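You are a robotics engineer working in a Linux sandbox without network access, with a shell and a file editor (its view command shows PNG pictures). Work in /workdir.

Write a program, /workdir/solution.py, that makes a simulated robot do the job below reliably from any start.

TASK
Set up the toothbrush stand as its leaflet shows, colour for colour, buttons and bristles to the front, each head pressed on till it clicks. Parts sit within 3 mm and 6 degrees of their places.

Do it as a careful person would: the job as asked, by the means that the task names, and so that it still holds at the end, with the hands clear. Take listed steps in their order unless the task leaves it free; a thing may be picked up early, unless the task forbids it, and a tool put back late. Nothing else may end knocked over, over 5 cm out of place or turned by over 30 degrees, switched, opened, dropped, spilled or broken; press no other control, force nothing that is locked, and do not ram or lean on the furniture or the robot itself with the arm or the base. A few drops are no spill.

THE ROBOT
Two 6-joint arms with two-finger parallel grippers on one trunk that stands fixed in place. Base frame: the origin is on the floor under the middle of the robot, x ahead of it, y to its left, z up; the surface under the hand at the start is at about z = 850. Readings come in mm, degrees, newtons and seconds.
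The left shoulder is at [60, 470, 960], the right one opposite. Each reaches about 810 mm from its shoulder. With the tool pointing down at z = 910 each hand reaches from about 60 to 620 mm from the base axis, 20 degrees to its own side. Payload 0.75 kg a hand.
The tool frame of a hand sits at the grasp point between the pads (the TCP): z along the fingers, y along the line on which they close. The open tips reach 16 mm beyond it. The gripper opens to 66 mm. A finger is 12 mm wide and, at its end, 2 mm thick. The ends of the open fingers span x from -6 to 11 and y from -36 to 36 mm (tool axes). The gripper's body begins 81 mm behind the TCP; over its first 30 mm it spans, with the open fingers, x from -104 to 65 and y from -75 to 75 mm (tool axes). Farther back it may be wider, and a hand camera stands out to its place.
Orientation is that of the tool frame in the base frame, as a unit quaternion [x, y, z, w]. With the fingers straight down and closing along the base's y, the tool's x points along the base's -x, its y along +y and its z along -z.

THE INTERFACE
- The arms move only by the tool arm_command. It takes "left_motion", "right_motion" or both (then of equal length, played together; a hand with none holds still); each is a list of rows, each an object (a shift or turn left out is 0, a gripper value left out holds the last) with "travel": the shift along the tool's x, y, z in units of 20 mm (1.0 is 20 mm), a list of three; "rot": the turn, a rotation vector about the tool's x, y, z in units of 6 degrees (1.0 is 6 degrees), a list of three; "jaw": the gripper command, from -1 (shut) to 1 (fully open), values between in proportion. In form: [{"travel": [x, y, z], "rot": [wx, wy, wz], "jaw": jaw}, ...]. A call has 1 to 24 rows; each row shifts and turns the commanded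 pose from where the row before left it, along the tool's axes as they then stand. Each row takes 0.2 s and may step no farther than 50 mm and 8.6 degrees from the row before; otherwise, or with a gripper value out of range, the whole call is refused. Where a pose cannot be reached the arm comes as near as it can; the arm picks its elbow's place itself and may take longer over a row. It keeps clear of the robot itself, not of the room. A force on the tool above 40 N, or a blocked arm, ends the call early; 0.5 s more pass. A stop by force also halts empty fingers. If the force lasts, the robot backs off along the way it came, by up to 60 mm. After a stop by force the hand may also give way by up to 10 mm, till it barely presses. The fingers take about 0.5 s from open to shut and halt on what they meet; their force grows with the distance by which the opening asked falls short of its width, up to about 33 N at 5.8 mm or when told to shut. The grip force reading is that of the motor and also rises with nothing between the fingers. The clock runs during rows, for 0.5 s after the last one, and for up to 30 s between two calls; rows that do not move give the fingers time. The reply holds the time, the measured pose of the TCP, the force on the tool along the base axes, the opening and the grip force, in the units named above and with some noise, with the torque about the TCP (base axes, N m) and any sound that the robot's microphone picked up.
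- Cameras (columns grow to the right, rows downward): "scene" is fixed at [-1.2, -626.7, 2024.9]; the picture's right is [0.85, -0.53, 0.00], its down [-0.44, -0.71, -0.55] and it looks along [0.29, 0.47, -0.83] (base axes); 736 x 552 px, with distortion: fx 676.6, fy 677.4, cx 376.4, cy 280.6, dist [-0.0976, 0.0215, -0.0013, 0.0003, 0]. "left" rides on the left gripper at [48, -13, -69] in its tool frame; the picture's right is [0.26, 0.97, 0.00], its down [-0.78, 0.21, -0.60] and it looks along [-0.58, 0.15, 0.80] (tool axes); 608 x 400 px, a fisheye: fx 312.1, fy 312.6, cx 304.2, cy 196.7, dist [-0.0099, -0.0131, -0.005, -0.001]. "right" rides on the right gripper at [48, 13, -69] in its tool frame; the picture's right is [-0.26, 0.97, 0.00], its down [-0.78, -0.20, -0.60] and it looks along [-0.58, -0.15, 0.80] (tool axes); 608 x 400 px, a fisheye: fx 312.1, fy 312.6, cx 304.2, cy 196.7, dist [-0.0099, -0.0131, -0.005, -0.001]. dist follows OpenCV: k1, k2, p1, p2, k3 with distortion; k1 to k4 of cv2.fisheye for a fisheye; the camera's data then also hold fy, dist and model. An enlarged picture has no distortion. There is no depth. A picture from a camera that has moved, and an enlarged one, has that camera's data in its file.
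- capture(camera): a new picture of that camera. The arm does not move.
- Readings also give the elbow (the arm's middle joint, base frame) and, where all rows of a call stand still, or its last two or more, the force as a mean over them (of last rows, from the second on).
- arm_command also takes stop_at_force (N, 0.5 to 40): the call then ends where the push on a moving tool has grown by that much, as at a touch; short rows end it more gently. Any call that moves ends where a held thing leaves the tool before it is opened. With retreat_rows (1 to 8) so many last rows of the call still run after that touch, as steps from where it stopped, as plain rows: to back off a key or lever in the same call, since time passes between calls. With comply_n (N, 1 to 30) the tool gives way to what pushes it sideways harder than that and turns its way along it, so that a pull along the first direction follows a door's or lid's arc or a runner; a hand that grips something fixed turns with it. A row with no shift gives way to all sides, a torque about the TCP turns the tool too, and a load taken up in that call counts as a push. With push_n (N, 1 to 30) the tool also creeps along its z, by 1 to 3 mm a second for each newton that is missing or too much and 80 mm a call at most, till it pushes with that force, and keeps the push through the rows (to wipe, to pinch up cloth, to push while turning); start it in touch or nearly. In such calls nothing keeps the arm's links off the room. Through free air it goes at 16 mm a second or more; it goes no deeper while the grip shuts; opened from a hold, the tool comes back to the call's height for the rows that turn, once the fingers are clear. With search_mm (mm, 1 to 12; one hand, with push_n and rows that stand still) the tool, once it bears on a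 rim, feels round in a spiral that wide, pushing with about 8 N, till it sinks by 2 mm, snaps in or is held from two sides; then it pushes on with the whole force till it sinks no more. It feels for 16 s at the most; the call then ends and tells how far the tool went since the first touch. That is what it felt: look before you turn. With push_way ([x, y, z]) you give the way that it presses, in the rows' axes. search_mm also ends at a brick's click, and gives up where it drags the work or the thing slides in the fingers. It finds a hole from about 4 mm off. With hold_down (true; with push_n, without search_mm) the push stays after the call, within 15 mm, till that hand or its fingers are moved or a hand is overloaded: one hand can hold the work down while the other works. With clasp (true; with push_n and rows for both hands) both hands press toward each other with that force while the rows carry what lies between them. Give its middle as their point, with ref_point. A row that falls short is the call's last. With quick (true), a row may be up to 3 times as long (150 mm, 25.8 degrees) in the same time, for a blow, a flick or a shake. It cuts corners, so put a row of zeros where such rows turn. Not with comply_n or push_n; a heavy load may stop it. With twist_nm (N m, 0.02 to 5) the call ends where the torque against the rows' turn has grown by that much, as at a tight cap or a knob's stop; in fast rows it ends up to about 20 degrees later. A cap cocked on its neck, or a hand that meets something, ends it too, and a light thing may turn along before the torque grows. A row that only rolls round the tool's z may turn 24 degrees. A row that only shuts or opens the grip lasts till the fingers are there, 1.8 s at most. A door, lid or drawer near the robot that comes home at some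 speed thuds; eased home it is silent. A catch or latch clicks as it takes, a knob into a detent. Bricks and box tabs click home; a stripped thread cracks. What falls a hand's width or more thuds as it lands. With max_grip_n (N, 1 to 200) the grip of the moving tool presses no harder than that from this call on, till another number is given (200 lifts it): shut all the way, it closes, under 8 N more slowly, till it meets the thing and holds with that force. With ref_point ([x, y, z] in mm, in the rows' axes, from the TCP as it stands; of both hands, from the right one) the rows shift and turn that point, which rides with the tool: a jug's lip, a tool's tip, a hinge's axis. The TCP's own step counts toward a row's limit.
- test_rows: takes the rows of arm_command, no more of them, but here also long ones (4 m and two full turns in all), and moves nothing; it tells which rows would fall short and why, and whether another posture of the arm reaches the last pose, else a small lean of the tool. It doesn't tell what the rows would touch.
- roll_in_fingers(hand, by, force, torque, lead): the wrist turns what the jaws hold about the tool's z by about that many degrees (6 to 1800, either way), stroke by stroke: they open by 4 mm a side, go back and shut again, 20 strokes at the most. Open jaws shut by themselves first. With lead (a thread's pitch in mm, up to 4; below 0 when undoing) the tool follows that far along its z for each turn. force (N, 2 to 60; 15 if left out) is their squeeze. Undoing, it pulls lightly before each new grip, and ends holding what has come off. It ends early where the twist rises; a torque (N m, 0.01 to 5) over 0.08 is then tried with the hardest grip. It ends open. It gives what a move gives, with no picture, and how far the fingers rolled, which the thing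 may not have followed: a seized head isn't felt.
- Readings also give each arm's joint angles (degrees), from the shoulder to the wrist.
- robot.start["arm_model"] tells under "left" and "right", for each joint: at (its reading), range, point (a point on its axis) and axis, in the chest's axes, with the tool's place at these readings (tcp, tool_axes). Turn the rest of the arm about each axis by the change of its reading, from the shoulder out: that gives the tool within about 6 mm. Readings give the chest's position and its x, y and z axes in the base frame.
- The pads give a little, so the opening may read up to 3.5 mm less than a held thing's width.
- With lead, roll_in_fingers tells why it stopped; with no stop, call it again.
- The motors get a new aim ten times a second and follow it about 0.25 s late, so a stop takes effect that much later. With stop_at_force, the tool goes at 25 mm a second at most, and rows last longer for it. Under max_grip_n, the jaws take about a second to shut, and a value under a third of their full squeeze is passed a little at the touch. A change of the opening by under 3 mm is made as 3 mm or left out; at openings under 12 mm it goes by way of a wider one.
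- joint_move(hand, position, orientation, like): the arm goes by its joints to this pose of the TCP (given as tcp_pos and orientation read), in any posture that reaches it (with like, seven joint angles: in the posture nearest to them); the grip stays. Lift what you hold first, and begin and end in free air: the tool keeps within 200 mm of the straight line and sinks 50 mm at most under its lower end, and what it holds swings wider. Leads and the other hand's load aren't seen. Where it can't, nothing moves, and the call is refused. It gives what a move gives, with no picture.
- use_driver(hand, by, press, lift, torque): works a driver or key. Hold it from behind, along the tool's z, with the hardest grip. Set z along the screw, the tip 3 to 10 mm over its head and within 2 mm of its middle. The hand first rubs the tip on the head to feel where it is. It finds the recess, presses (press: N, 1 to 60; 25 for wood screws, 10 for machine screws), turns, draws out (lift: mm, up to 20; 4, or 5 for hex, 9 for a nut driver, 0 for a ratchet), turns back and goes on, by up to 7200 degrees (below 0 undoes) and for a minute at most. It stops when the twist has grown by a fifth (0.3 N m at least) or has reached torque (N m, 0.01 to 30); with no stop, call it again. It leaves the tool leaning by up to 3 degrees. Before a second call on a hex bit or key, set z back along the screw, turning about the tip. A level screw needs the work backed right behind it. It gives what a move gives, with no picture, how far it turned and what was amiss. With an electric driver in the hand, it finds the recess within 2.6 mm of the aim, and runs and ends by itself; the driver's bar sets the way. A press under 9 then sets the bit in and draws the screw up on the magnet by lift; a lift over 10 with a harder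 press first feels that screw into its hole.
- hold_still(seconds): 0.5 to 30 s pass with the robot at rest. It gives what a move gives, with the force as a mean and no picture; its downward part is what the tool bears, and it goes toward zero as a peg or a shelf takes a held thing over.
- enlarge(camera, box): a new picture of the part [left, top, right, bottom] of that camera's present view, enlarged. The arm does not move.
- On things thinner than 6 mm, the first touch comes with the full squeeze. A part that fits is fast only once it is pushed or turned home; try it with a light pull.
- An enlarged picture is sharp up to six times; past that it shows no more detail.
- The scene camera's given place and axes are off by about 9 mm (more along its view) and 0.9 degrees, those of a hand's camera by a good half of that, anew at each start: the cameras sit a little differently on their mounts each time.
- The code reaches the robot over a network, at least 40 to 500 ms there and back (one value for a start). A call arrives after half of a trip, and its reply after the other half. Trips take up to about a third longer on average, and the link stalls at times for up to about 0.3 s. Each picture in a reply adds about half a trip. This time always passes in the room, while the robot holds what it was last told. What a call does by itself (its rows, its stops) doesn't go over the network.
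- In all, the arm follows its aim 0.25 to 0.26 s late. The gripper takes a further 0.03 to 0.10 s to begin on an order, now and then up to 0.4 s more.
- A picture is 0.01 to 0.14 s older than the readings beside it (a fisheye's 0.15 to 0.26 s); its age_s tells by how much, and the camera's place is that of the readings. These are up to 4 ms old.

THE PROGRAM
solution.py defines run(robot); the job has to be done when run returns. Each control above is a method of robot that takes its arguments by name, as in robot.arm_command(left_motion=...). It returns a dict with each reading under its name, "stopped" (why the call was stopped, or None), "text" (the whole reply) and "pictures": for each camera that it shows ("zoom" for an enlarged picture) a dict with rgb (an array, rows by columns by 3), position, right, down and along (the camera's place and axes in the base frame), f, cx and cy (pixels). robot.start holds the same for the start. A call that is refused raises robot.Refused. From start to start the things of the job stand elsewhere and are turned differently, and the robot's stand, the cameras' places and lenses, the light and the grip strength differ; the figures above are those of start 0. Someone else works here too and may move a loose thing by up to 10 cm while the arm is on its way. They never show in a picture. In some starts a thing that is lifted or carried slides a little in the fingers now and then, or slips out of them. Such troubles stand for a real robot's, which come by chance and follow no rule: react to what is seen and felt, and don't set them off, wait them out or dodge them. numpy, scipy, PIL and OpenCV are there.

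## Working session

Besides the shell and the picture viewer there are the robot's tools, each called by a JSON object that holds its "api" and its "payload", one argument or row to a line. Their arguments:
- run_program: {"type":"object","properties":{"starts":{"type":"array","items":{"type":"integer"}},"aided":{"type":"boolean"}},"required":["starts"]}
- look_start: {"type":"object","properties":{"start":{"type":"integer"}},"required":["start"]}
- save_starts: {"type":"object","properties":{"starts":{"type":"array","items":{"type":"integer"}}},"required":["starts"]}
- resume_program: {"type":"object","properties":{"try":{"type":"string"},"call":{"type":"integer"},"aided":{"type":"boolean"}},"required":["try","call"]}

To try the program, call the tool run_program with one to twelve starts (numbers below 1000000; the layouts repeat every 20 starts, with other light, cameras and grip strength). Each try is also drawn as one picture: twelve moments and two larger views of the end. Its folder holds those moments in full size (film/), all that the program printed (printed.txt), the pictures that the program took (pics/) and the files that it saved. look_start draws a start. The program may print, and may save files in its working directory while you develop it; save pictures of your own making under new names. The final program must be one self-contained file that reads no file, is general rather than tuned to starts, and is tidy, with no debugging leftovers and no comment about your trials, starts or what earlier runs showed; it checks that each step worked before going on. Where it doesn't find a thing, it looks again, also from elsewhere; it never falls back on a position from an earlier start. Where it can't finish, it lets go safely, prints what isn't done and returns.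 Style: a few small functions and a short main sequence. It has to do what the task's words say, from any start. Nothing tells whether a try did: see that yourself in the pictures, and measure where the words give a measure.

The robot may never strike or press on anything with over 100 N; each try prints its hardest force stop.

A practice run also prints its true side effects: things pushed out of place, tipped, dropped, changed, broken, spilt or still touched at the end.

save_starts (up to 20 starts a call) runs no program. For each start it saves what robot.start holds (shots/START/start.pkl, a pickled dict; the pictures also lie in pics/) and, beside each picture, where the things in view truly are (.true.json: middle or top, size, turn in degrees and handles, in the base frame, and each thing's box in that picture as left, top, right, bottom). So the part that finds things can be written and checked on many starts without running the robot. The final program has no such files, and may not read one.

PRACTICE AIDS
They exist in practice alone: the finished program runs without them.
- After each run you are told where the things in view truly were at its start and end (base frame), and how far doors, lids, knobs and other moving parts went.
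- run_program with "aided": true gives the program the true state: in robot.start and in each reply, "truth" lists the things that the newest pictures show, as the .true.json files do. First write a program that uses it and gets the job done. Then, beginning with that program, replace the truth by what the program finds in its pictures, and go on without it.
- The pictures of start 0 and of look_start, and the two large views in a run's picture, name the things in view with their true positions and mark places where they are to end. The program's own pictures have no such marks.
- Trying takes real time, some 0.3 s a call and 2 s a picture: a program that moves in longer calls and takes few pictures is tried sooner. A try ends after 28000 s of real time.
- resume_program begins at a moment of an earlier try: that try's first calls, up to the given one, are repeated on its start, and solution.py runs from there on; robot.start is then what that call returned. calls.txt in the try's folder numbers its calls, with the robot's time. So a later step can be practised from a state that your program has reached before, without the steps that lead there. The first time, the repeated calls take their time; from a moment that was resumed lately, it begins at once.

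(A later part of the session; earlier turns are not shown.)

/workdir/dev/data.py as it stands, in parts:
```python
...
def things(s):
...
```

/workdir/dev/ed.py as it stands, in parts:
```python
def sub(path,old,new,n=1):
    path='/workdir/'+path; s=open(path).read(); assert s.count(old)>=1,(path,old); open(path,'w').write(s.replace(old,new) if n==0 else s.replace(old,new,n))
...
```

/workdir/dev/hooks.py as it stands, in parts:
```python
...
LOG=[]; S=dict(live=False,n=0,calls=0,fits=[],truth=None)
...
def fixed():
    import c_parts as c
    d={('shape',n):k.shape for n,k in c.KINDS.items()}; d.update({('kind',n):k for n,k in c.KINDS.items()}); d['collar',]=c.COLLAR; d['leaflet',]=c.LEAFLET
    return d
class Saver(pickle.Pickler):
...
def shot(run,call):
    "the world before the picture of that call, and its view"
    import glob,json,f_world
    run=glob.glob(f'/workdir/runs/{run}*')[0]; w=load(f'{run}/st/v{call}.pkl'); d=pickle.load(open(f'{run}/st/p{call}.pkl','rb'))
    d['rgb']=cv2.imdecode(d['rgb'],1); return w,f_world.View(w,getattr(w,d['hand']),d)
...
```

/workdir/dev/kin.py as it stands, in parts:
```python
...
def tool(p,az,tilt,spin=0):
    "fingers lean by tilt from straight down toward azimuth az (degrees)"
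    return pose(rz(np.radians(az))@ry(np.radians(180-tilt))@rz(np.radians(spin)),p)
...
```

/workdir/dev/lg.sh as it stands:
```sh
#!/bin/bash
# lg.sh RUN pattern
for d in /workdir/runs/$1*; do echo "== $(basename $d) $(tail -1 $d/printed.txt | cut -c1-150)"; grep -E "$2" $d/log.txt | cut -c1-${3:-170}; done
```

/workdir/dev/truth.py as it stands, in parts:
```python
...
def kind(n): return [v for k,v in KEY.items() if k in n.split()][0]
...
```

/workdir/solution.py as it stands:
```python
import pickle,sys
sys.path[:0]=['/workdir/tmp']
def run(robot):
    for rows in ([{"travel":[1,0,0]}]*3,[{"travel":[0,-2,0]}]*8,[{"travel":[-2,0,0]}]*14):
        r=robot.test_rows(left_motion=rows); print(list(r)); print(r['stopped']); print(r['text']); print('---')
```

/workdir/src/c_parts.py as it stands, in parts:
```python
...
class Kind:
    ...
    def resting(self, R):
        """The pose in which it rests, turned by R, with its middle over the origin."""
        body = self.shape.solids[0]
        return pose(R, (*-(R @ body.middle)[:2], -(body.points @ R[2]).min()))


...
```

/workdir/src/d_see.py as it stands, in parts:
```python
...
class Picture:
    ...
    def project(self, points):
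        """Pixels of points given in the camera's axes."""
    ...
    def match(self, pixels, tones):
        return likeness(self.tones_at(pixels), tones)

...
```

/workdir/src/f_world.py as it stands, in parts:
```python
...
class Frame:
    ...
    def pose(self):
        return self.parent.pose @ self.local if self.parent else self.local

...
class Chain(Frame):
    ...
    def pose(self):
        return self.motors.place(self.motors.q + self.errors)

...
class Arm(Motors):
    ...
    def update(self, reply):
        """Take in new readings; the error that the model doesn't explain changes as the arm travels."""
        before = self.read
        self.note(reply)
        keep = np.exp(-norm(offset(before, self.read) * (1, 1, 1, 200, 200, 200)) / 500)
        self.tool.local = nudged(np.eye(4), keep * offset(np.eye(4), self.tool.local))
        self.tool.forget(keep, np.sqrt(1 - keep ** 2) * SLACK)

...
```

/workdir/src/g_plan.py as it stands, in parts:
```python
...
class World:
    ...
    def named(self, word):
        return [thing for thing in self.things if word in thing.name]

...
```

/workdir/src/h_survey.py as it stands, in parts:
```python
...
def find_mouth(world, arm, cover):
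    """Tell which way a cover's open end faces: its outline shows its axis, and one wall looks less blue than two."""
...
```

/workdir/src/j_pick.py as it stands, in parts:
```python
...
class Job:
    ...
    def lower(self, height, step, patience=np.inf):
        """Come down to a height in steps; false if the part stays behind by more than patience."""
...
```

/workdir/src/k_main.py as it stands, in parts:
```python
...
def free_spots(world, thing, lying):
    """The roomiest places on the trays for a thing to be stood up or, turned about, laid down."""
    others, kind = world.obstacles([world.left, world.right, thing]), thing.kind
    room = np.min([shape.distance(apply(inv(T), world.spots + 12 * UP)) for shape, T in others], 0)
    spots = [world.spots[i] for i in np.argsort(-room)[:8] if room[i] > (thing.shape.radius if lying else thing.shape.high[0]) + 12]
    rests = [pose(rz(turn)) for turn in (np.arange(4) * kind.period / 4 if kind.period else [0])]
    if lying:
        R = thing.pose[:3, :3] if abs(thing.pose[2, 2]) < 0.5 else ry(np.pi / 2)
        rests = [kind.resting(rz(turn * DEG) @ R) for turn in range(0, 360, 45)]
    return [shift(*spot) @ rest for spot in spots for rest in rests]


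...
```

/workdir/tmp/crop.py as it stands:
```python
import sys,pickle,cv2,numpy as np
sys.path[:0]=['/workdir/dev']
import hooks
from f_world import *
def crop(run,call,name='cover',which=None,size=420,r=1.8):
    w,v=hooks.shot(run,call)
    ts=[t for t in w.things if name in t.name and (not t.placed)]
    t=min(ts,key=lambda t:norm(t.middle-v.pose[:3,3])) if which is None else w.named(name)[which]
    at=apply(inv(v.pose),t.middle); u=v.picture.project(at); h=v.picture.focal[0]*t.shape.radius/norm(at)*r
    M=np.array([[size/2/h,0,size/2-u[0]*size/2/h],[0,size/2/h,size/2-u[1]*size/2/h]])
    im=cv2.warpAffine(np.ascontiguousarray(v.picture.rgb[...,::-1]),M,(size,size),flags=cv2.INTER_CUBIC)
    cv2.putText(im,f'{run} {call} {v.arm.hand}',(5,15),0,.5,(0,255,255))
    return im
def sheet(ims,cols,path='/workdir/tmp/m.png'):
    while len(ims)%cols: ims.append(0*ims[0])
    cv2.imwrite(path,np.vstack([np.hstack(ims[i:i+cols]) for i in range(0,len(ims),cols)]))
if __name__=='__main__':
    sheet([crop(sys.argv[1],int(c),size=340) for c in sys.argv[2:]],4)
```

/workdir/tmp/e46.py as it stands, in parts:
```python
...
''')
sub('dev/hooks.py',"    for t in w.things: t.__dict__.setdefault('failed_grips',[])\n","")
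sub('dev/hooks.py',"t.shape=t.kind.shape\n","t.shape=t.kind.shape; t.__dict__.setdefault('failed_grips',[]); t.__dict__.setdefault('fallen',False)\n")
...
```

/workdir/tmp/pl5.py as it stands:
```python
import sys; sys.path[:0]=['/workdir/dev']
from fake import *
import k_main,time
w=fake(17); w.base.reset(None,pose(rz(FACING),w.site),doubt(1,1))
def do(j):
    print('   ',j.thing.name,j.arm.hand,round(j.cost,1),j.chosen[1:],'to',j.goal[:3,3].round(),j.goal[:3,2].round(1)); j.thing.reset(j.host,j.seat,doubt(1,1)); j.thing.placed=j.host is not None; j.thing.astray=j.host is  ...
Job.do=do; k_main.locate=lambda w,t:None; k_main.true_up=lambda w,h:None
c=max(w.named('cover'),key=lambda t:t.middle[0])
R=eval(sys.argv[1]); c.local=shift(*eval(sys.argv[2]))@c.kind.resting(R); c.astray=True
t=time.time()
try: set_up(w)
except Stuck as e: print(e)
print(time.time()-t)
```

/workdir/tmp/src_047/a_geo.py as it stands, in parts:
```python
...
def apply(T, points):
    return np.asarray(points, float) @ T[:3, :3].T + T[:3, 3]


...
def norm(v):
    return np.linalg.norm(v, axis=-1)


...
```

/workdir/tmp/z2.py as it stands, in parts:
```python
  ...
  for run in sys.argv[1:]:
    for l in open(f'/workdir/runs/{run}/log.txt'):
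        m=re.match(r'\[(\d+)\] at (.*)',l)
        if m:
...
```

```bash
cd /workdir; export OMP_NUM_THREADS=1 OPENBLAS_NUM_THREADS=1; cat > tmp/e4.py <<'E'
import sys; sys.path[:0]=['/workdir/dev']
from ed import *
sub(K,'''        R = thing.pose[:3, :3] if abs(thing.pose[2, 2]) < 0.5 else ry(np.pi / 2)
        rests = [kind.resting(rz(turn * DEG) @ R) for turn in range(0, 360, 45)]''','''        rests = [kind.resting(rz(turn * DEG) @ thing.pose[:3, :3]) for turn in range(0, 360, 45)]''')
sub('dev/hooks.py',"    import c_parts as c\n    for t in w.things:","    import c_parts as c\n    for a in (w.left,w.right): a.__dict__.setdefault('balked',False)\n    for t in w.things:")
E
python tmp/e4.py; python tmp/pl5.py "ry(np.pi/2)" "(606,-327,850)" | tail -7 &
cat > tmp/z3.py <<'E'
import sys,re,time; sys.path[:0]=['/workdir/tmp']
from crop import *
import h_survey
for run in sys.argv[1:]:
    calls=[int(m[1]) for l in open(f'/workdir/runs/{run}/log.txt') if (m:=re.match(r'\[(\d+)\] at (.*)',l))]
    for cs in (calls[:4],calls[1:5],calls[3:7],calls[5:9],calls[9:]*2):
        w,v=hooks.shot(run,cs[0]); t=min(w.named('cover'),key=lambda t:norm(v.picture.project(apply(inv(v.pose),t.middle))-304)); k=w.things.index(t)
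        it=iter(cs)
        def view(arm,*a):
            w2,v=hooks.shot(run,next(it)); w.right.__dict__.update({n:getattr(w2.right,n) for n in ('read','q','width')}); w.right.chain.errors=w2.right.chain.errors; w.right.tool.local=w2.right.tool.local; w.right.camera.local=w2.right.camera.local
            t.local=w2.things[k].local; v.arm=w.right; v.things=w.things; return v
        w.view=view; h_survey.sees=lambda *a:None; hooks.LOG.clear(); h_survey.find_mouth(w,w.right,t)
        print(run,cs,[l[1:] for l in hooks.LOG if l[0].lower()=='mouth'])
E
python tmp/z3.py 049_start17 049_start37; wait
```

```text
049_start17 [14, 18, 22, 27] [('[0.9, 0.58, 0.95]', '[0.1, 0.0, 0.1]'), ('[1.51, 1.15, 1.72]', '[0.2, -0.1, 0.2]'), (array([ 1., -0.,  0.]), array([ 602.1, -321.7,  859.9]))]
049_start17 [18, 22, 27, 32] [('[0.76, 0.58, 0.78]', '[0.1, -0.1, 0.1]'), ('[1.32, 1.2, 1.5]', '[0.19, 0.0, 0.2]'), ('[1.68, 1.72, 2.24]', '[0.26, -0.06, 0.2]'), (array([ 1., -0., -0.]), array([ 602.1, -324. ,  859.2]))]
049_start17 [27, 32, 37, 42] [('[0.38, 0.47, 0.71]', '[0.06, -0.05, 0.0]'), ('[0.9, 1.08, 1.43]', '[0.16, 0.05, 0.1]'), (array([ 1., -0., -0.]), array([ 604.6, -326.2,  858.4]))]
049_start17 [37, 42, 45, 49] [('[0.65, 0.33, 0.7]', '[0.07, -0.07, 0.0]'), ('[1.4, 0.96, 1.32]', '[0.07, -0.07, 0.0]'), ('[2.08, 1.56, 1.91]', '[0.07, -0.07, 0.0]'), ('[3.01, 2.15, 2.85]', '[0.06, -0.07, 0.0]'), (array([0., 0., 1.]), array([ 604.2, -330.5,  858.9]))]
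049_start17 [53, 57, 53, 57] [('[1.08, 0.49, 0.83]', '[0.07, 0.0, 0.07]'), (array([ 0., -0.,  1.]), array([ 441.5, -212.5,  866.5]))]
049_start37 [14, 18, 22, 27] [('[0.91, 0.6, 0.97]', '[0.1, 0.0, 0.1]'), ('[1.52, 1.09, 1.63]', '[0.2, -0.1, 0.2]'), ('[2.14, 1.7, 2.37]', '[0.29, 0.0, 0.3]'), (array([ 1., -0.,  0.]), array([ 603.1, -321.9,  860.6]))]
049_start37 [18, 22, 27, 32] [('[0.75, 0.49, 0.61]', '[0.1, -0.1, 0.1]'), ('[1.38, 1.06, 1.35]', '[0.19, 0.0, 0.2]'), ('[1.96, 1.66, 2.17]', '[0.25, -0.05, 0.2]'), (array([ 1., -0.,  0.]), array([ 601.8, -321.7,  860.9]))]
049_start37 [27, 32, 37, 42] [('[0.73, 0.57, 0.81]', '[0.06, -0.06, 0.0]'), ('[1.38, 1.1, 1.52]', '[0.15, 0.04, 0.1]'), ('[1.95, 1.69, 2.32]', '[0.22, -0.02, 0.1]'), (array([ 1., -0., -0.]), array([ 602.5, -323.3,  860.9]))]
049_start37 [37, 42, 45, 50] [('[0.71, 0.62, 0.8]', '[0.07, -0.06, 0.0]'), ('[1.55, 1.31, 1.65]', '[0.07, -0.06, 0.0]'), ('[2.38, 1.98, 2.44]', '[0.07, -0.06, 0.0]'), ('[3.22, 2.62, 3.39]', '[0.06, -0.06, 0.1]'), (array([ 1., -0., -0.]), array([ 601.7, -321.8,  861.8]))]
049_start37 [54, 57, 54, 57] [('[1.1, 0.5, 0.85]', '[0.09, 0.0, 0.09]'), (array([ 0., -0.,  1.]), array([ 438.2, -207.2,  866.8]))]
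    cover right 0.3 (((0, 0, 17, 35, 9, 90), (1, 0, 17, 35, 9, 180)), 90) to [ 378.  -20. 1071.] [0. 0. 1.]
    cover right 0.7 (((0, 1, 17, 25, 9, 90), (1, 1, 17, 25, 9, 90)), 0) to [ 364. -308.  865.] [-0.7  0.7  0. ]
    cover right 1.7 (((0, 0, 17, 55, 12, 0), (1, 0, 17, 55, 12, 180)), 180) to [ 378.  -85. 1071.] [0. 0. 1.]
    cup right 0.3 (((0, 0, 40, 55, 7.0, 30), (1, 0, 40, 55, 7.0, 90)), 60) to [325.  58. 872.] [0. 0. 1.]
    tube right 0.8 (((0, 0, 29, 50, 7.0, 290), (1, 0, 29, 50, 7.0, 110)), 180) to [324. -20. 872.] [0. 0. 1.]
    floss right 0.5 (((0, 0, 38, 50, 7.0, 0), (1, 0, 38, 50, 7.0, 180)), 180) to [324. -95. 872.] [0. 0. 1.]
56.194127559661865
```

```bash
cd /workdir; cp dev/stub.py solution.py; cat solution.py; wc -l src/*.py; ls runs | tail -5
```

```text
import os; os.environ['OMP_NUM_THREADS']=os.environ['OPENBLAS_NUM_THREADS']='1'
import sys; sys.path[:0]=['/workdir/dev','/workdir/src']
import hooks,traceback,k_main
RESUME=None
def run(robot):
    try: k_main.run(hooks.restore(robot,RESUME) if RESUME else hooks.Rec(robot))
    except Exception as e:
        note('FAIL',traceback.format_exc()); print('FAIL',repr(e))
   103 src/a_geo.py
   122 src/b_solid.py
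   104 src/c_parts.py
   271 src/d_see.py
   108 src/e_arm.py
   361 src/f_world.py
   152 src/g_plan.py
   117 src/h_survey.py
   106 src/i_base.py
   413 src/j_pick.py
   194 src/k_main.py
  2051 total
048_start117
048_start119
049_start17
049_start37
050_start0
```

```bash
cd /workdir; cat src/k_main.py
```

```text
from j_pick import *  # DEV

# ---------------------------------------------------------------- the job

BRUSHES = ("pink", "green", 65), ("white", "blue", -65), ("black", "yellow", 0)  # handle, ring and place along the bar
POCKETS = ("cup", CUP_AT), ("tube", TUBE_AT), ("floss", FLOSS_AT)


def easiest(world, things, host, seat):
    return min((Job(world, arm, thing, host, seat) for arm in (world.left, world.right) for thing in things), key=lambda job: job.cost)


def free_spots(world, thing, lying):
    """The roomiest places on the trays for a thing to be stood up or, turned about, laid down."""
    others, kind = world.obstacles([world.left, world.right, thing]), thing.kind
    room = np.min([shape.distance(apply(inv(T), world.spots + 12 * UP)) for shape, T in others], 0)
    spots = [world.spots[i] for i in np.argsort(-room)[:8] if room[i] > (thing.shape.radius if lying else thing.shape.high[0]) + 12]
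    rests = [pose(rz(turn)) for turn in (np.arange(4) * kind.period / 4 if kind.period else [0])]
    if lying:
        rests = [kind.resting(rz(turn * DEG) @ thing.pose[:3, :3]) for turn in range(0, 360, 45)]
    return [shift(*spot) @ rest for spot in spots for rest in rests]


def relay(world, things, host, seat, limit):
    """The job that sets one of the things, or a neighbour in their way, down so that the seat is then reached for less than the limit."""
    def cost_with(mover, there):
        was, mover.local, mover.turn_known = (mover.local, mover.turn_known), there, True
        cost = easiest(world, [mover] if mover in things else things, host, seat).cost
        mover.local, mover.turn_known = was
        return cost

    loose = [t for t in world.things[1:] if t.known and not t.placed and t not in things]
    neighbours = [t for t in loose if any(norm((t.middle - thing.middle)[:2]) < 130 for thing in things)]
    best = None
    for mover, lying in [(t, False) for t in things + neighbours] + [(t, True) for t in things if lies(t.pose)]:
        if mover in things or cost_with(mover, shift(z=-1000)) < limit:
            for there in free_spots(world, mover, lying):
                second = cost_with(mover, there) + lying
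                job = easiest(world, [mover], None, there) if second < limit else None
                if job and job.cost < limit:
                    best, limit = job, max(job.cost, second)
                if limit < 2.7:
                    return best
    return best


def put(world, word, host, seat):
    """Bring a part of a sort to a seat; if no one grip suits both ends, it or a neighbour is first set down elsewhere."""
    for thing in world.named(word):
        if thing.placed and thing.parent is host and norm(thing.local[:3, 3] - seat[:3, 3]) < 9:
            return thing
    things = [thing for thing in world.named(word) if not thing.placed]
    for _ in range(7):
        for thing in things:
            locate(world, thing)
        job = direct = easiest(world, things, host, seat)
        if direct.cost > 5.5:
            job = relay(world, things, host, seat, direct.cost - 2) or direct
        if job.thing not in things:
            locate(world, job.thing)
            job = easiest(world, [job.thing], None, job.seat)
        if job.cost >= HOPELESS:
            raise Stuck(f"the {job.thing.name} is out of reach")
        if job.do() and job is direct:
            return job.thing
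        if job.thing in things:
            things = [job.thing]
    raise Stuck(f"the {word} can't be put in its place")


def yaw_on(thing, host):
    return heading((inv(host.pose) @ thing.pose)[:, 0])


def look_from_front(world, height):
    """A view of the stand from each hand."""
    point = apply(world.base.pose, (*ROW, height))
    for arm in (world.left, world.right):
        world.visit(arm, world.viewpoints(arm, point, 250, -30 * arm.side * DEG, 50 * DEG, world.things))
    return [world.look(arm) for arm in (world.left, world.right)]


def true_up(world, handle):
    """Turn a handle in the bar, if need be, so that it faces the front with any head that it bears."""
    if any(cover.placed for cover in world.named("cover")):
        return
    heads = [head for head in world.named("head") if head.parent is handle]
    look_from_front(world, 150)
    handle.loosen(0.2, (0.3, 0.3, 3))
    for arm in (world.left, world.right):
        world.look(arm, apply(handle.pose, 98 * UP), 30).find_turn(handle)
    for arm, head in itertools.product((world.left, world.right), heads):
        head.loosen(0.1, (0.1, 0.1, 1.5))
        world.look(arm, apply(head.pose, 55 * UP), 32).see_tufts(head)
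    yaws = np.array([yaw_on(thing, world.base) for thing in (handle, *heads)])
    note("yaws", handle.name, yaws / DEG)  # DEV
    if np.abs(yaws).max() > 3.8 * DEG and abs(yaws.mean()) > 2 * DEG:
        job = easiest(world, [handle], handle.parent, handle.local @ pose(rz(-yaws.mean())))
        if job.cost < HOPELESS:
            try:
                job.grasp()
                job.insert(is_in=True)
            except Stuck:
                job.arm.jaws(job.width + MARGIN)


def look_around(world):
    on_the_left = [thing for thing in world.things if thing.name.endswith(("bar", "handle", "ring"))]
    for arm, things in ((world.right, [t for t in world.things if t not in on_the_left]), (world.left, on_the_left)):
        world.park(world.other(arm))
        calibrate(world, arm)
        survey(world, arm, things)
    for arm in (world.left, world.right):
        survey(world, arm, world.things)
    note("unknown", [t.name for t in world.things if not t.known])  # DEV
    furnish(world)
    note("mark", world, "surveyed")  # DEV


def face_base(world):
    if min(norm((world.named("bar")[0].middle - spot)[:2]) for spot in (world.pivot, world.site)) < 170:
        put(world, "bar", None, world.bar_spot)
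    turn_base(world)
    note("mark", world, "faced")  # DEV


def set_up(world):
    base = world.base
    bar = put(world, "bar", base, shift(*ROW, DECK))
    bar.local = bar.local @ pose(rz(np.pi * (bar.local[0, 0] < 0)))
    handles = [put(world, f"{colour} handle", bar, shift(x)) for colour, _, x in BRUSHES]
    for k in (0, 2, 1):
        put(world, f"{BRUSHES[k][1]} ring", handles[k], shift(z=136))
    for handle in handles:
        if any(t.placed for t in world.named("head")):  # DEV
            break  # DEV
        true_up(world, handle)
    heads = [put(world, "head", handles[k], pose(rz(-0.7 * yaw_on(handles[k], base)), 145 * UP)) for k in (1, 2, 0)]
    for handle in handles:
        true_up(world, handle)
    note("mark", world, "trued")  # DEV
    for head in heads:
        put(world, "cover", head, shift(0, -3.9, 54.3) @ pose(rz(-yaw_on(head, base) / 2)))
    for word, at in POCKETS:
        put(world, word, base, shift(*at, DECK))


def inspect(world):
    """Look whether all is still in its place; the covers answer for the heads under them."""
    views = look_from_front(world, 110)
    for thing in world.things[1:]:
        answers = [view.seen[thing] for view in views]
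        thing.placed = thing.shape is HEAD or any(answers) or False not in answers


def let_go(world, arm):
    """Set down what a hand still holds, and take the hand away."""
    if arm.held:
        arm.slide((TABLE - 10 - arm.held.pose[2, 3]) * UP, stop_at_force=10)
        arm.jaws(66)
        arm.held.attach(None)
        arm.held.astray, arm.held = True, None
        arm.follow(arm.line(arm.tool.pose @ shift(z=-50)))
    world.park(arm)


def try_job(world):
    """Do what is left of the job; true if nothing held it up."""
    try:
        if not world.fixtures:
            look_around(world)
        if not world.named("bar")[0].placed:
            face_base(world)
        set_up(world)
        inspect(world)
        return True
    except (Stuck, world.robot.Refused) as trouble:
        note("FAIL", __import__("traceback").format_exc())  # DEV
        print(f"Held up: {trouble}.")
        return False


def run(robot):
    world = World(robot)
    world = note("world", world) or world  # DEV
    for _ in range(3):
        finished = try_job(world)
        for arm in (world.left, world.right):
            with contextlib.suppress(Stuck, robot.Refused):
                let_go(world, arm)
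        if finished:
            break
    undone = [thing.name for thing in world.things[1:] if not thing.placed]
    print("Not in place: " + ", ".join(undone) if undone else "The stand is set up.")
```

{"api": "run_program", "payload": {
  "starts": [128,130,137,157],
  "aided": true
}}

```text
start 128: the program ran to its end; ended at 2263 s after 1659 calls; force stops 0; side effects: none; picture: runs/051_start128/film.png
truly, at the start (base frame, mm): toothbrush stand base middle [456.0, -4.0, 869.0], turned 14.0 degrees; brush holder bar middle [367.0, 305.0, 864.0], turned -89.0 degrees; white toothbrush handle middle [442.0, 297.0, 937.0], turned -64.0 degrees; blue ring middle [519.0, 230.0, 865.0], turned -89.0 degrees; bristle cover middle [431.0, -213.0, 867.0], turned -69.0 degrees; black toothbrush handle middle [443.0, 229.0, 937.0], turned -119.0 degrees; yellow ring middle [516.0, 366.0, 865.0], turned -89.0 degrees; bristle cover middle [409.0, -258.0, 867.0], turned -177.0 degrees; pink toothbrush handle middle [440.0, 365.0, 937.0], turned -79.0 degrees; green ring middle [518.0, 298.0, 865.0], turned -89.0 degrees; bristle cover middle [458.0, -307.0, 867.0], turned 120.0 degrees; rinse cup middle [535.0, -152.0, 895.0], turned 171.0 degrees; mint toothpaste tube middle [519.0, -254.0, 917.0], turned -86.0 degrees; purple floss box middle [539.0, -315.0, 879.0], turned 4.0 degrees; sonic brush head middle [358.0, -171.0, 893.0], turned -106.0 degrees; sonic brush head middle [362.0, -232.0, 893.0], turned -71.0 degrees
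truly, at the end (base frame, mm): toothbrush stand base middle [331.0, 22.0, 868.0], turned -32.0 degrees; brush holder bar middle [346.0, 46.0, 880.0], turned -32.0 degrees; white toothbrush handle middle [290.0, 81.0, 953.0], turned -31.0 degrees; blue ring middle [290.0, 81.0, 1011.0], turned -113.0 degrees; bristle cover middle [431.0, -213.0, 867.0], turned -69.0 degrees; black toothbrush handle middle [345.0, 47.0, 954.0], turned -34.0 degrees; yellow ring middle [344.0, 48.0, 1011.0], turned 136.0 degrees; bristle cover middle [409.0, -258.0, 867.0], turned -176.0 degrees; pink toothbrush handle middle [401.0, 12.0, 954.0], turned -30.0 degrees; green ring middle [400.0, 13.0, 1012.0], turned -42.0 degrees; bristle cover middle [457.0, -308.0, 867.0], turned 120.0 degrees; rinse cup middle [535.0, -152.0, 895.0], turned 171.0 degrees; mint toothpaste tube middle [519.0, -254.0, 917.0], turned -86.0 degrees; purple floss box middle [539.0, -315.0, 879.0], turned 4.0 degrees; sonic brush head middle [288.0, 80.0, 1053.0], turned -33.0 degrees; sonic brush head middle [399.0, 11.0, 1055.0], turned -32.0 degrees
FAIL TypeError("can't multiply sequence by non-int of type 'numpy.bool'")

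start 130: the program ran to its end; ended at 3133 s after 2028 calls; force stops 0; side effects: none; picture: runs/051_start130/film.png
truly, at the start (base frame, mm): toothbrush stand base middle [523.0, 18.0, 869.0], turned 92.0 degrees; brush holder bar middle [381.0, 32.0, 859.0], turned 72.0 degrees; white toothbrush handle middle [442.0, 270.0, 937.0], turned -65.0 degrees; blue ring middle [518.0, 202.0, 865.0], turned -90.0 degrees; bristle cover middle [462.0, -247.0, 867.0], turned 178.0 degrees; black toothbrush handle middle [442.0, 202.0, 937.0], turned -120.0 degrees; yellow ring middle [518.0, 338.0, 865.0], turned -90.0 degrees; bristle cover middle [408.0, -292.0, 867.0], turned 164.0 degrees; pink toothbrush handle middle [442.0, 338.0, 937.0], turned -80.0 degrees; green ring middle [518.0, 270.0, 865.0], turned -90.0 degrees; bristle cover middle [354.0, -413.0, 867.0], turned 71.0 degrees; rinse cup middle [523.0, -244.0, 895.0], turned -99.0 degrees; mint toothpaste tube middle [472.0, -332.0, 917.0], turned -14.0 degrees; purple floss box middle [416.0, -331.0, 879.0], turned 167.0 degrees; sonic brush head middle [371.0, -211.0, 893.0], turned -119.0 degrees; sonic brush head middle [361.0, -271.0, 893.0], turned -84.0 degrees
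truly, at the end (base frame, mm): toothbrush stand base middle [336.0, -18.0, 868.0], turned -28.0 degrees; brush holder bar middle [350.0, 7.0, 880.0], turned -28.0 degrees; white toothbrush handle middle [292.0, 39.0, 953.0], turned -30.0 degrees; blue ring middle [291.0, 40.0, 1011.0], turned -120.0 degrees; bristle cover middle [460.0, -248.0, 867.0], turned 179.0 degrees; black toothbrush handle middle [349.0, 8.0, 954.0], turned -26.0 degrees; yellow ring middle [349.0, 8.0, 1011.0], turned 162.0 degrees; bristle cover middle [406.0, -293.0, 867.0], turned 164.0 degrees; pink toothbrush handle middle [406.0, -23.0, 954.0], turned -27.0 degrees; green ring middle [405.0, -23.0, 1012.0], turned -33.0 degrees; bristle cover middle [353.0, -414.0, 867.0], turned 72.0 degrees; rinse cup middle [521.0, -244.0, 895.0], turned -99.0 degrees; mint toothpaste tube middle [471.0, -332.0, 917.0], turned -13.0 degrees; purple floss box middle [415.0, -332.0, 879.0], turned 167.0 degrees; sonic brush head middle [290.0, 38.0, 1054.0], turned -28.0 degrees; sonic brush head middle [404.0, -24.0, 1055.0], turned -28.0 degrees
FAIL TypeError("can't multiply sequence by non-int of type 'numpy.bool'")

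start 137: the program ran to its end; ended at 1328 s after 983 calls; force stops 0; side effects: none; picture: runs/051_start137/film.png
truly, at the start (base frame, mm): toothbrush stand base middle [425.0, -14.0, 869.0], turned 109.0 degrees; brush holder bar middle [361.0, 277.0, 864.0], turned -93.0 degrees; white toothbrush handle middle [434.0, 263.0, 937.0], turned -68.0 degrees; blue ring middle [506.0, 191.0, 865.0], turned -93.0 degrees; bristle cover middle [444.0, -212.0, 867.0], turned -92.0 degrees; black toothbrush handle middle [431.0, 195.0, 937.0], turned -123.0 degrees; yellow ring middle [514.0, 327.0, 865.0], turned -93.0 degrees; bristle cover middle [409.0, -336.0, 867.0], turned 45.0 degrees; pink toothbrush handle middle [438.0, 331.0, 937.0], turned -83.0 degrees; green ring middle [510.0, 259.0, 865.0], turned -93.0 degrees; bristle cover middle [606.0, -327.0, 860.0], turned 178.0 degrees; rinse cup middle [507.0, -233.0, 895.0], turned -42.0 degrees; mint toothpaste tube middle [455.0, -397.0, 917.0], turned -17.0 degrees; purple floss box middle [528.0, -388.0, 879.0], turned 61.0 degrees; sonic brush head middle [372.0, -209.0, 893.0], turned -112.0 degrees; sonic brush head middle [370.0, -270.0, 893.0], turned -77.0 degrees
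truly, at the end (base frame, mm): toothbrush stand base middle [353.0, -12.0, 869.0], turned -95.0 degrees; brush holder bar middle [381.0, -14.0, 881.0], turned -95.0 degrees; white toothbrush handle middle [387.0, 51.0, 954.0], turned -93.0 degrees; blue ring middle [386.0, 50.0, 1012.0], turned 149.0 degrees; bristle cover middle [444.0, -212.0, 867.0], turned -92.0 degrees; black toothbrush handle middle [381.0, -13.0, 954.0], turned -95.0 degrees; yellow ring middle [380.0, -13.0, 1012.0], turned 12.0 degrees; bristle cover middle [408.0, -335.0, 867.0], turned 45.0 degrees; pink toothbrush handle middle [376.0, -79.0, 954.0], turned -95.0 degrees; green ring middle [376.0, -79.0, 1012.0], turned -14.0 degrees; bristle cover middle [606.0, -327.0, 860.0], turned 178.0 degrees; rinse cup middle [507.0, -232.0, 895.0], turned -42.0 degrees; mint toothpaste tube middle [455.0, -396.0, 917.0], turned -17.0 degrees; purple floss box middle [528.0, -388.0, 879.0], turned 61.0 degrees; sonic brush head middle [385.0, 51.0, 1055.0], turned -94.0 degrees; sonic brush head middle [374.0, -79.0, 1055.0], turned -95.0 degrees
FAIL TypeError("can't multiply sequence by non-int of type 'numpy.bool'")

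start 157: the program ran to its end; ended at 1507 s after 1035 calls; force stops 0; side effects: none; picture: runs/051_start157/film.png
truly, at the start (base frame, mm): toothbrush stand base middle [425.0, -14.0, 869.0], turned 109.0 degrees; brush holder bar middle [361.0, 277.0, 864.0], turned -93.0 degrees; white toothbrush handle middle [434.0, 263.0, 937.0], turned -68.0 degrees; blue ring middle [506.0, 191.0, 865.0], turned -93.0 degrees; bristle cover middle [444.0, -212.0, 867.0], turned -92.0 degrees; black toothbrush handle middle [431.0, 195.0, 937.0], turned -123.0 degrees; yellow ring middle [514.0, 327.0, 865.0], turned -93.0 degrees; bristle cover middle [409.0, -336.0, 867.0], turned 45.0 degrees; pink toothbrush handle middle [438.0, 331.0, 937.0], turned -83.0 degrees; green ring middle [510.0, 259.0, 865.0], turned -93.0 degrees; bristle cover middle [606.0, -327.0, 860.0], turned 178.0 degrees; rinse cup middle [507.0, -233.0, 895.0], turned -42.0 degrees; mint toothpaste tube middle [455.0, -397.0, 917.0], turned -17.0 degrees; purple floss box middle [528.0, -388.0, 879.0], turned 61.0 degrees; sonic brush head middle [372.0, -209.0, 893.0], turned -112.0 degrees; sonic brush head middle [370.0, -270.0, 893.0], turned -77.0 degrees
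truly, at the end (base frame, mm): toothbrush stand base middle [354.0, -9.0, 869.0], turned -96.0 degrees; brush holder bar middle [382.0, -12.0, 881.0], turned -96.0 degrees; white toothbrush handle middle [388.0, 53.0, 954.0], turned -95.0 degrees; blue ring middle [388.0, 52.0, 1012.0], turned 154.0 degrees; bristle cover middle [446.0, -213.0, 867.0], turned -92.0 degrees; black toothbrush handle middle [382.0, -12.0, 954.0], turned -97.0 degrees; yellow ring middle [382.0, -13.0, 1012.0], turned 17.0 degrees; bristle cover middle [410.0, -336.0, 867.0], turned 45.0 degrees; pink toothbrush handle middle [375.0, -77.0, 954.0], turned -95.0 degrees; green ring middle [375.0, -77.0, 1012.0], turned -20.0 degrees; bristle cover middle [606.0, -327.0, 860.0], turned 178.0 degrees; rinse cup middle [509.0, -233.0, 895.0], turned -42.0 degrees; mint toothpaste tube middle [457.0, -397.0, 917.0], turned -17.0 degrees; purple floss box middle [530.0, -388.0, 879.0], turned 61.0 degrees; sonic brush head middle [386.0, 53.0, 1055.0], turned -95.0 degrees; sonic brush head middle [373.0, -77.0, 1055.0], turned -95.0 degrees
FAIL TypeError("can't multiply sequence by non-int of type 'numpy.bool'")
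```

```bash
cd /workdir; dev/lg.sh 051 "BALKED|STOPPED|LOST|FAIL|AGAIN|MOUTH|mouth|\] base|Error|line [0-9]+" 220 | head -150
```

```text
== 051_start128 FAIL TypeError("can't multiply sequence by non-int of type 'numpy.bool'")
[70] base [384.5  15.6 850.1] 5.066084366738896
[94] base [370.8  20.4 850.1] 3.229146590400598
[105] base [377.5 -38.7 850. ] 10.09062310554419
[129] base [363.6  13.3 850. ] 3.3916841449498274
[152] base [359.1  20.7 850. ] -12.998085227513913
[174] base [348.3  19.2 850. ] -21.52672737296123
[190] base [354.6  16.9 850. ] -16.701020665035117
[209] base [343.7  18.1 849.9] -24.652736195340868
[228] base [352.7  19.1 850. ] -18.287438023098808
[250] base [334.7  19.8 849.8] -30.94959756806142
[269] base [351.6  23.1 849.9] -19.22508736957184
[289] base [339.3  24.6 849.7] -27.95589952772626
[308] base [351.6  19.5 849.9] -19.356263711255906
[327] STOPPED
[331] base [334.9  22.1 849.7] -30.867004352262096
[349] base [349.2  21.  849.8] -21.301184591455673
[368] base [356.   16.5 850. ] -16.046565718935195
[386] base [345.3  16.9 849.8] -24.055509463605837
[404] base [354.   19.2 849.9] -17.797446446096068
[421] STOPPED
[425] base [343.1  20.9 849.8] -25.581674363885803
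[445] base [353.3  20.  849.9] -18.40044283903971
[466] base [341.4  22.4 849.8] -27.023761248672923
[484] base [352.4  18.6 849.9] -19.196053459769985
[501] STOPPED
[505] base [340.9  21.3 849.7] -27.299166069276314
[523] base [353.2  19.7 849.9] -18.6663418962064
[538] STOPPED
[542] base [342.7  20.5 849.7] -26.155483523048254
[559] base [353.1  18.8 849.9] -18.817617450741388
[578] base [342.   20.1 849.8] -26.792799798383793
[596] base [353.9  19.7 849.9] -18.43907617685039
[613] STOPPED
[617] base [336.5  22.6 849.7] -30.6621286430173
[634] base [350.8  19.6 849.7] -20.96535831051513
[649] STOPPED
[653] base [341.2  21.4 849.6] -27.592842493564312
[671] base [353.3  19.1 849.8] -19.037785273968332
[689] base [342.4  19.6 849.6] -26.812681314637505
[707] base [353.7  19.  849.9] -18.764463548104132
[725] STOPPED
[729] base [342.4  18.1 849.7] -26.90440257571086
[746] base [351.3  19.7 849.9] -20.673097077452226
[765] base [338.   20.4 849.7] -29.931902208316814
[782] base [351.9  20.2 849.8] -20.502608778714173
[802] STOPPED
[806] base [341.1  20.  849.7] -28.05243890940049
[825] base [353.   19.5 849.9] -19.684043957989118
[846] base [341.2  21.1 849.7] -28.040663681587986
[865] base [352.   18.8 849.7] -20.600704353622938
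[882] STOPPED
[886] base [342.7  19.9 849.6] -27.130784161728933
[903] base [351.8  19.5 849.8] -20.747740407755046
[926] base [335.5  23.2 849.6] -31.842093080417296
[1631] mouth [1.04, 0.51, 0.67] [0.01, 0.0, -0.01]
[1635] mouth [1.76, 1.09, 1.16] [0.06, 0.01, 0.01]
[1635] MOUTH [-0. -0.  1.] [ 434.3 -213.5  867.1]
[1642] mouth [1.1, 0.38, 0.66] [-0.01, 0.0, 0.01]
[1646] mouth [1.77, 0.86, 1.22] [0.05, 0.02, -0.02]
[1646] MOUTH [-0. -0.  1.] [ 412.3 -258.4  866.9]
[1655] mouth [1.08, 0.34, 0.5] [0.02, 0.0, -0.01]
[1659] mouth [1.91, 0.78, 0.95] [0.07, 0.02, 0.09]
[1659] MOUTH [ 0. -0.  1.] [ 461.1 -309.1  866.6]
[1659] FAIL Traceback (most recent call last):
  File "solution.py", line 6, in run
  File "/workdir/src/k_main.py", line 187, in run
  File "/workdir/src/k_main.py", line 174, in try_job
  File "/workdir/src/k_main.py", line 143, in set_up
  File "/workdir/src/k_main.py", line 56, in put
  File "/workdir/src/k_main.py", line 10, in easiest
  File "/workdir/src/k_main.py", line 10, in <genexpr>
  File "/workdir/src/j_pick.py", line 41, in __init__
  File "/workdir/src/j_pick.py", line 102, in plan
TypeError: can't multiply sequence by non-int of type 'numpy.bool'
== 051_start130 FAIL TypeError("can't multiply sequence by non-int of type 'numpy.bool'")
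[106] base [438.8  -3.2 850. ] 86.48571710660946
[124] base [428.5  -4.  849.9] 87.85523623631852
[144] base [431.1   1.5 849.9] 75.43281643817068
[167] base [366.7 -17.6 850. ] 77.54938584168005
[189] base [363.8 -16.6 850. ] 65.50359353598135
[209] base [361.2 -14.3 850. ] 52.62891584861493
[232] base [351.1  -8.3 850.1] 36.09654832597336
[255] base [365.9 -22.4 850. ] 33.80663660027384
[280] base [359.8 -18.2 850.1] 17.689593997610505
[305] base [341.9   2.5 850.1] -23.24887955635717
[327] base [351.  -23.4 850.1] -16.997890865038517
[352] base [332.4 -14.6 850.1] -29.571653608797238
[377] base [348.2 -21.5 850. ] -19.25674208880972
[404] base [328.7 -13.  849.9] -32.26987331394377
[429] base [345.7 -21.2 849.8] -21.11746951498501
[448] base [350.8 -24.9 850. ] -17.14992301101798
[471] base [331.6 -15.2 849.9] -30.555641010763015
[495] base [346.4 -20.2 849.8] -20.082221351027894
[513] base [351.7 -26.4 849.9] -16.317488140532195
[537] base [333.8 -17.7 849.8] -29.26324528357982
[561] base [347.5 -22.3 849.9] -19.890344199767494
[590] base [328.9 -14.  849.7] -32.46586448187204
[612] base [344.9 -22.  849.7] -21.71733684208926
[632] base [351.3 -25.3 849.9] -16.78620102493578
[656] base [332.1 -16.  849.7] -30.433680364493803
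[679] base [347.6 -20.2 849.8] -19.775175941707914
[705] base [327.9 -11.6 849.6] -33.22125726180261
[731] base [346.6 -19.7 849.7] -20.576959493095515
[749] base [352.1 -26.  849.9] -16.102974632337563
[774] base [337.  -22.6 849.7] -27.398412880967232
[799] base [348.  -22.8 849.7] -19.321745042225622
[823] base [329.5 -14.4 849.6] -32.3211658538731
[847] base [345.1 -22.7 849.7] -21.76028264838252
[865] base [349.2 -25.8 849.8] -18.575552175596943
[890] base [331.  -17.8 849.6] -31.425566230759358
[912] base [345.7 -21.5 849.7] -21.37389379096509
[928] base [350.2 -25.3 849.9] -17.82626757762342
[953] base [330.7 -15.9 849.7] -31.57499761961564
[977] base [346.  -21.7 849.7] -21.104043264190675
[997] base [350.3 -26.1 849.8] -17.739933602091362
[1024] base [331.4 -17.5 849.6] -31.235936002049684
[1049] base [346.4 -20.5 849.7] -20.86110781176798
[1066] base [351.2 -26.  849.9] -17.056185212087833
[1090] base [334.6 -21.1 849.7] -29.16277640966237
[1114] base [347.8 -21.  849.7] -19.945515151964965
[1141] base [329.  -10.9 849.5] -32.7990944158331
[1164] base [344.  -21.6 849.7] -22.70916530760925
[1183] base [349.3 -25.1 849.8] -18.58680772424355
[1208] base [330.5 -16.3 849.6] -31.871733861993807
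[1230] base [345.9 -20.5 849.7] -21.424956409563983
[1247] base [351.2 -25.4 849.8] -17.21796757404288
[1273] base [335.5 -20.9 849.6] -28.82293867785734
[2012] mouth [1.1, 0.5, 0.75] [-0.04, 0.0, 0.0]
[2012] MOUTH [-0.  0. -1.] [ 460.2 -250.7  867.1]
[2019] mouth [1.07, 0.52, 0.58] [0.05, 0.02, 0.08]
[2019] MOUTH [-0. -0.  1.] [ 404.9 -295.4  867.7]
[2028] mouth [1.07, 0.64, 0.51] [0.09, 0.03, 0.1]
[2028] MOUTH [ 0. -0.  1.] [ 350.5 -416.6  867.4]
[2028] FAIL Traceback (most recent call last):
  File "solution.py", line 6, in run
  File "/workdir/src/k_main.py", line 187, in run
  File "/workdir/src/k_main.py", line 174, in try_job
  File "/workdir/src/k_main.py", line 143, in set_up
  File "/workdir/src/k_main.py", line 56, in put
  File "/workdir/src/k_main.py", line 10, in easiest
  File "/workdir/src/k_main.py", line 10, in <genexpr>
  File "/workdir/src/j_pick.py", line 41, in __init__
  File "/workdir/src/j_pick.py", line 102, in plan
TypeError: can't multiply sequence by non-int of type 'numpy.bool'
== 051_start137 FAIL TypeError("can't multiply sequence by non-int of type 'numpy.bool'")
[59] base [425.2 -15.4 849.8] 125.34411202178856
[77] base [427.4 -15.5 849.7] 142.37025510442163
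[97] base [410.3  -5.  850. ] 143.6797576678094
[114] base [409.4  -4.8 850. ] 162.19275050530254
```

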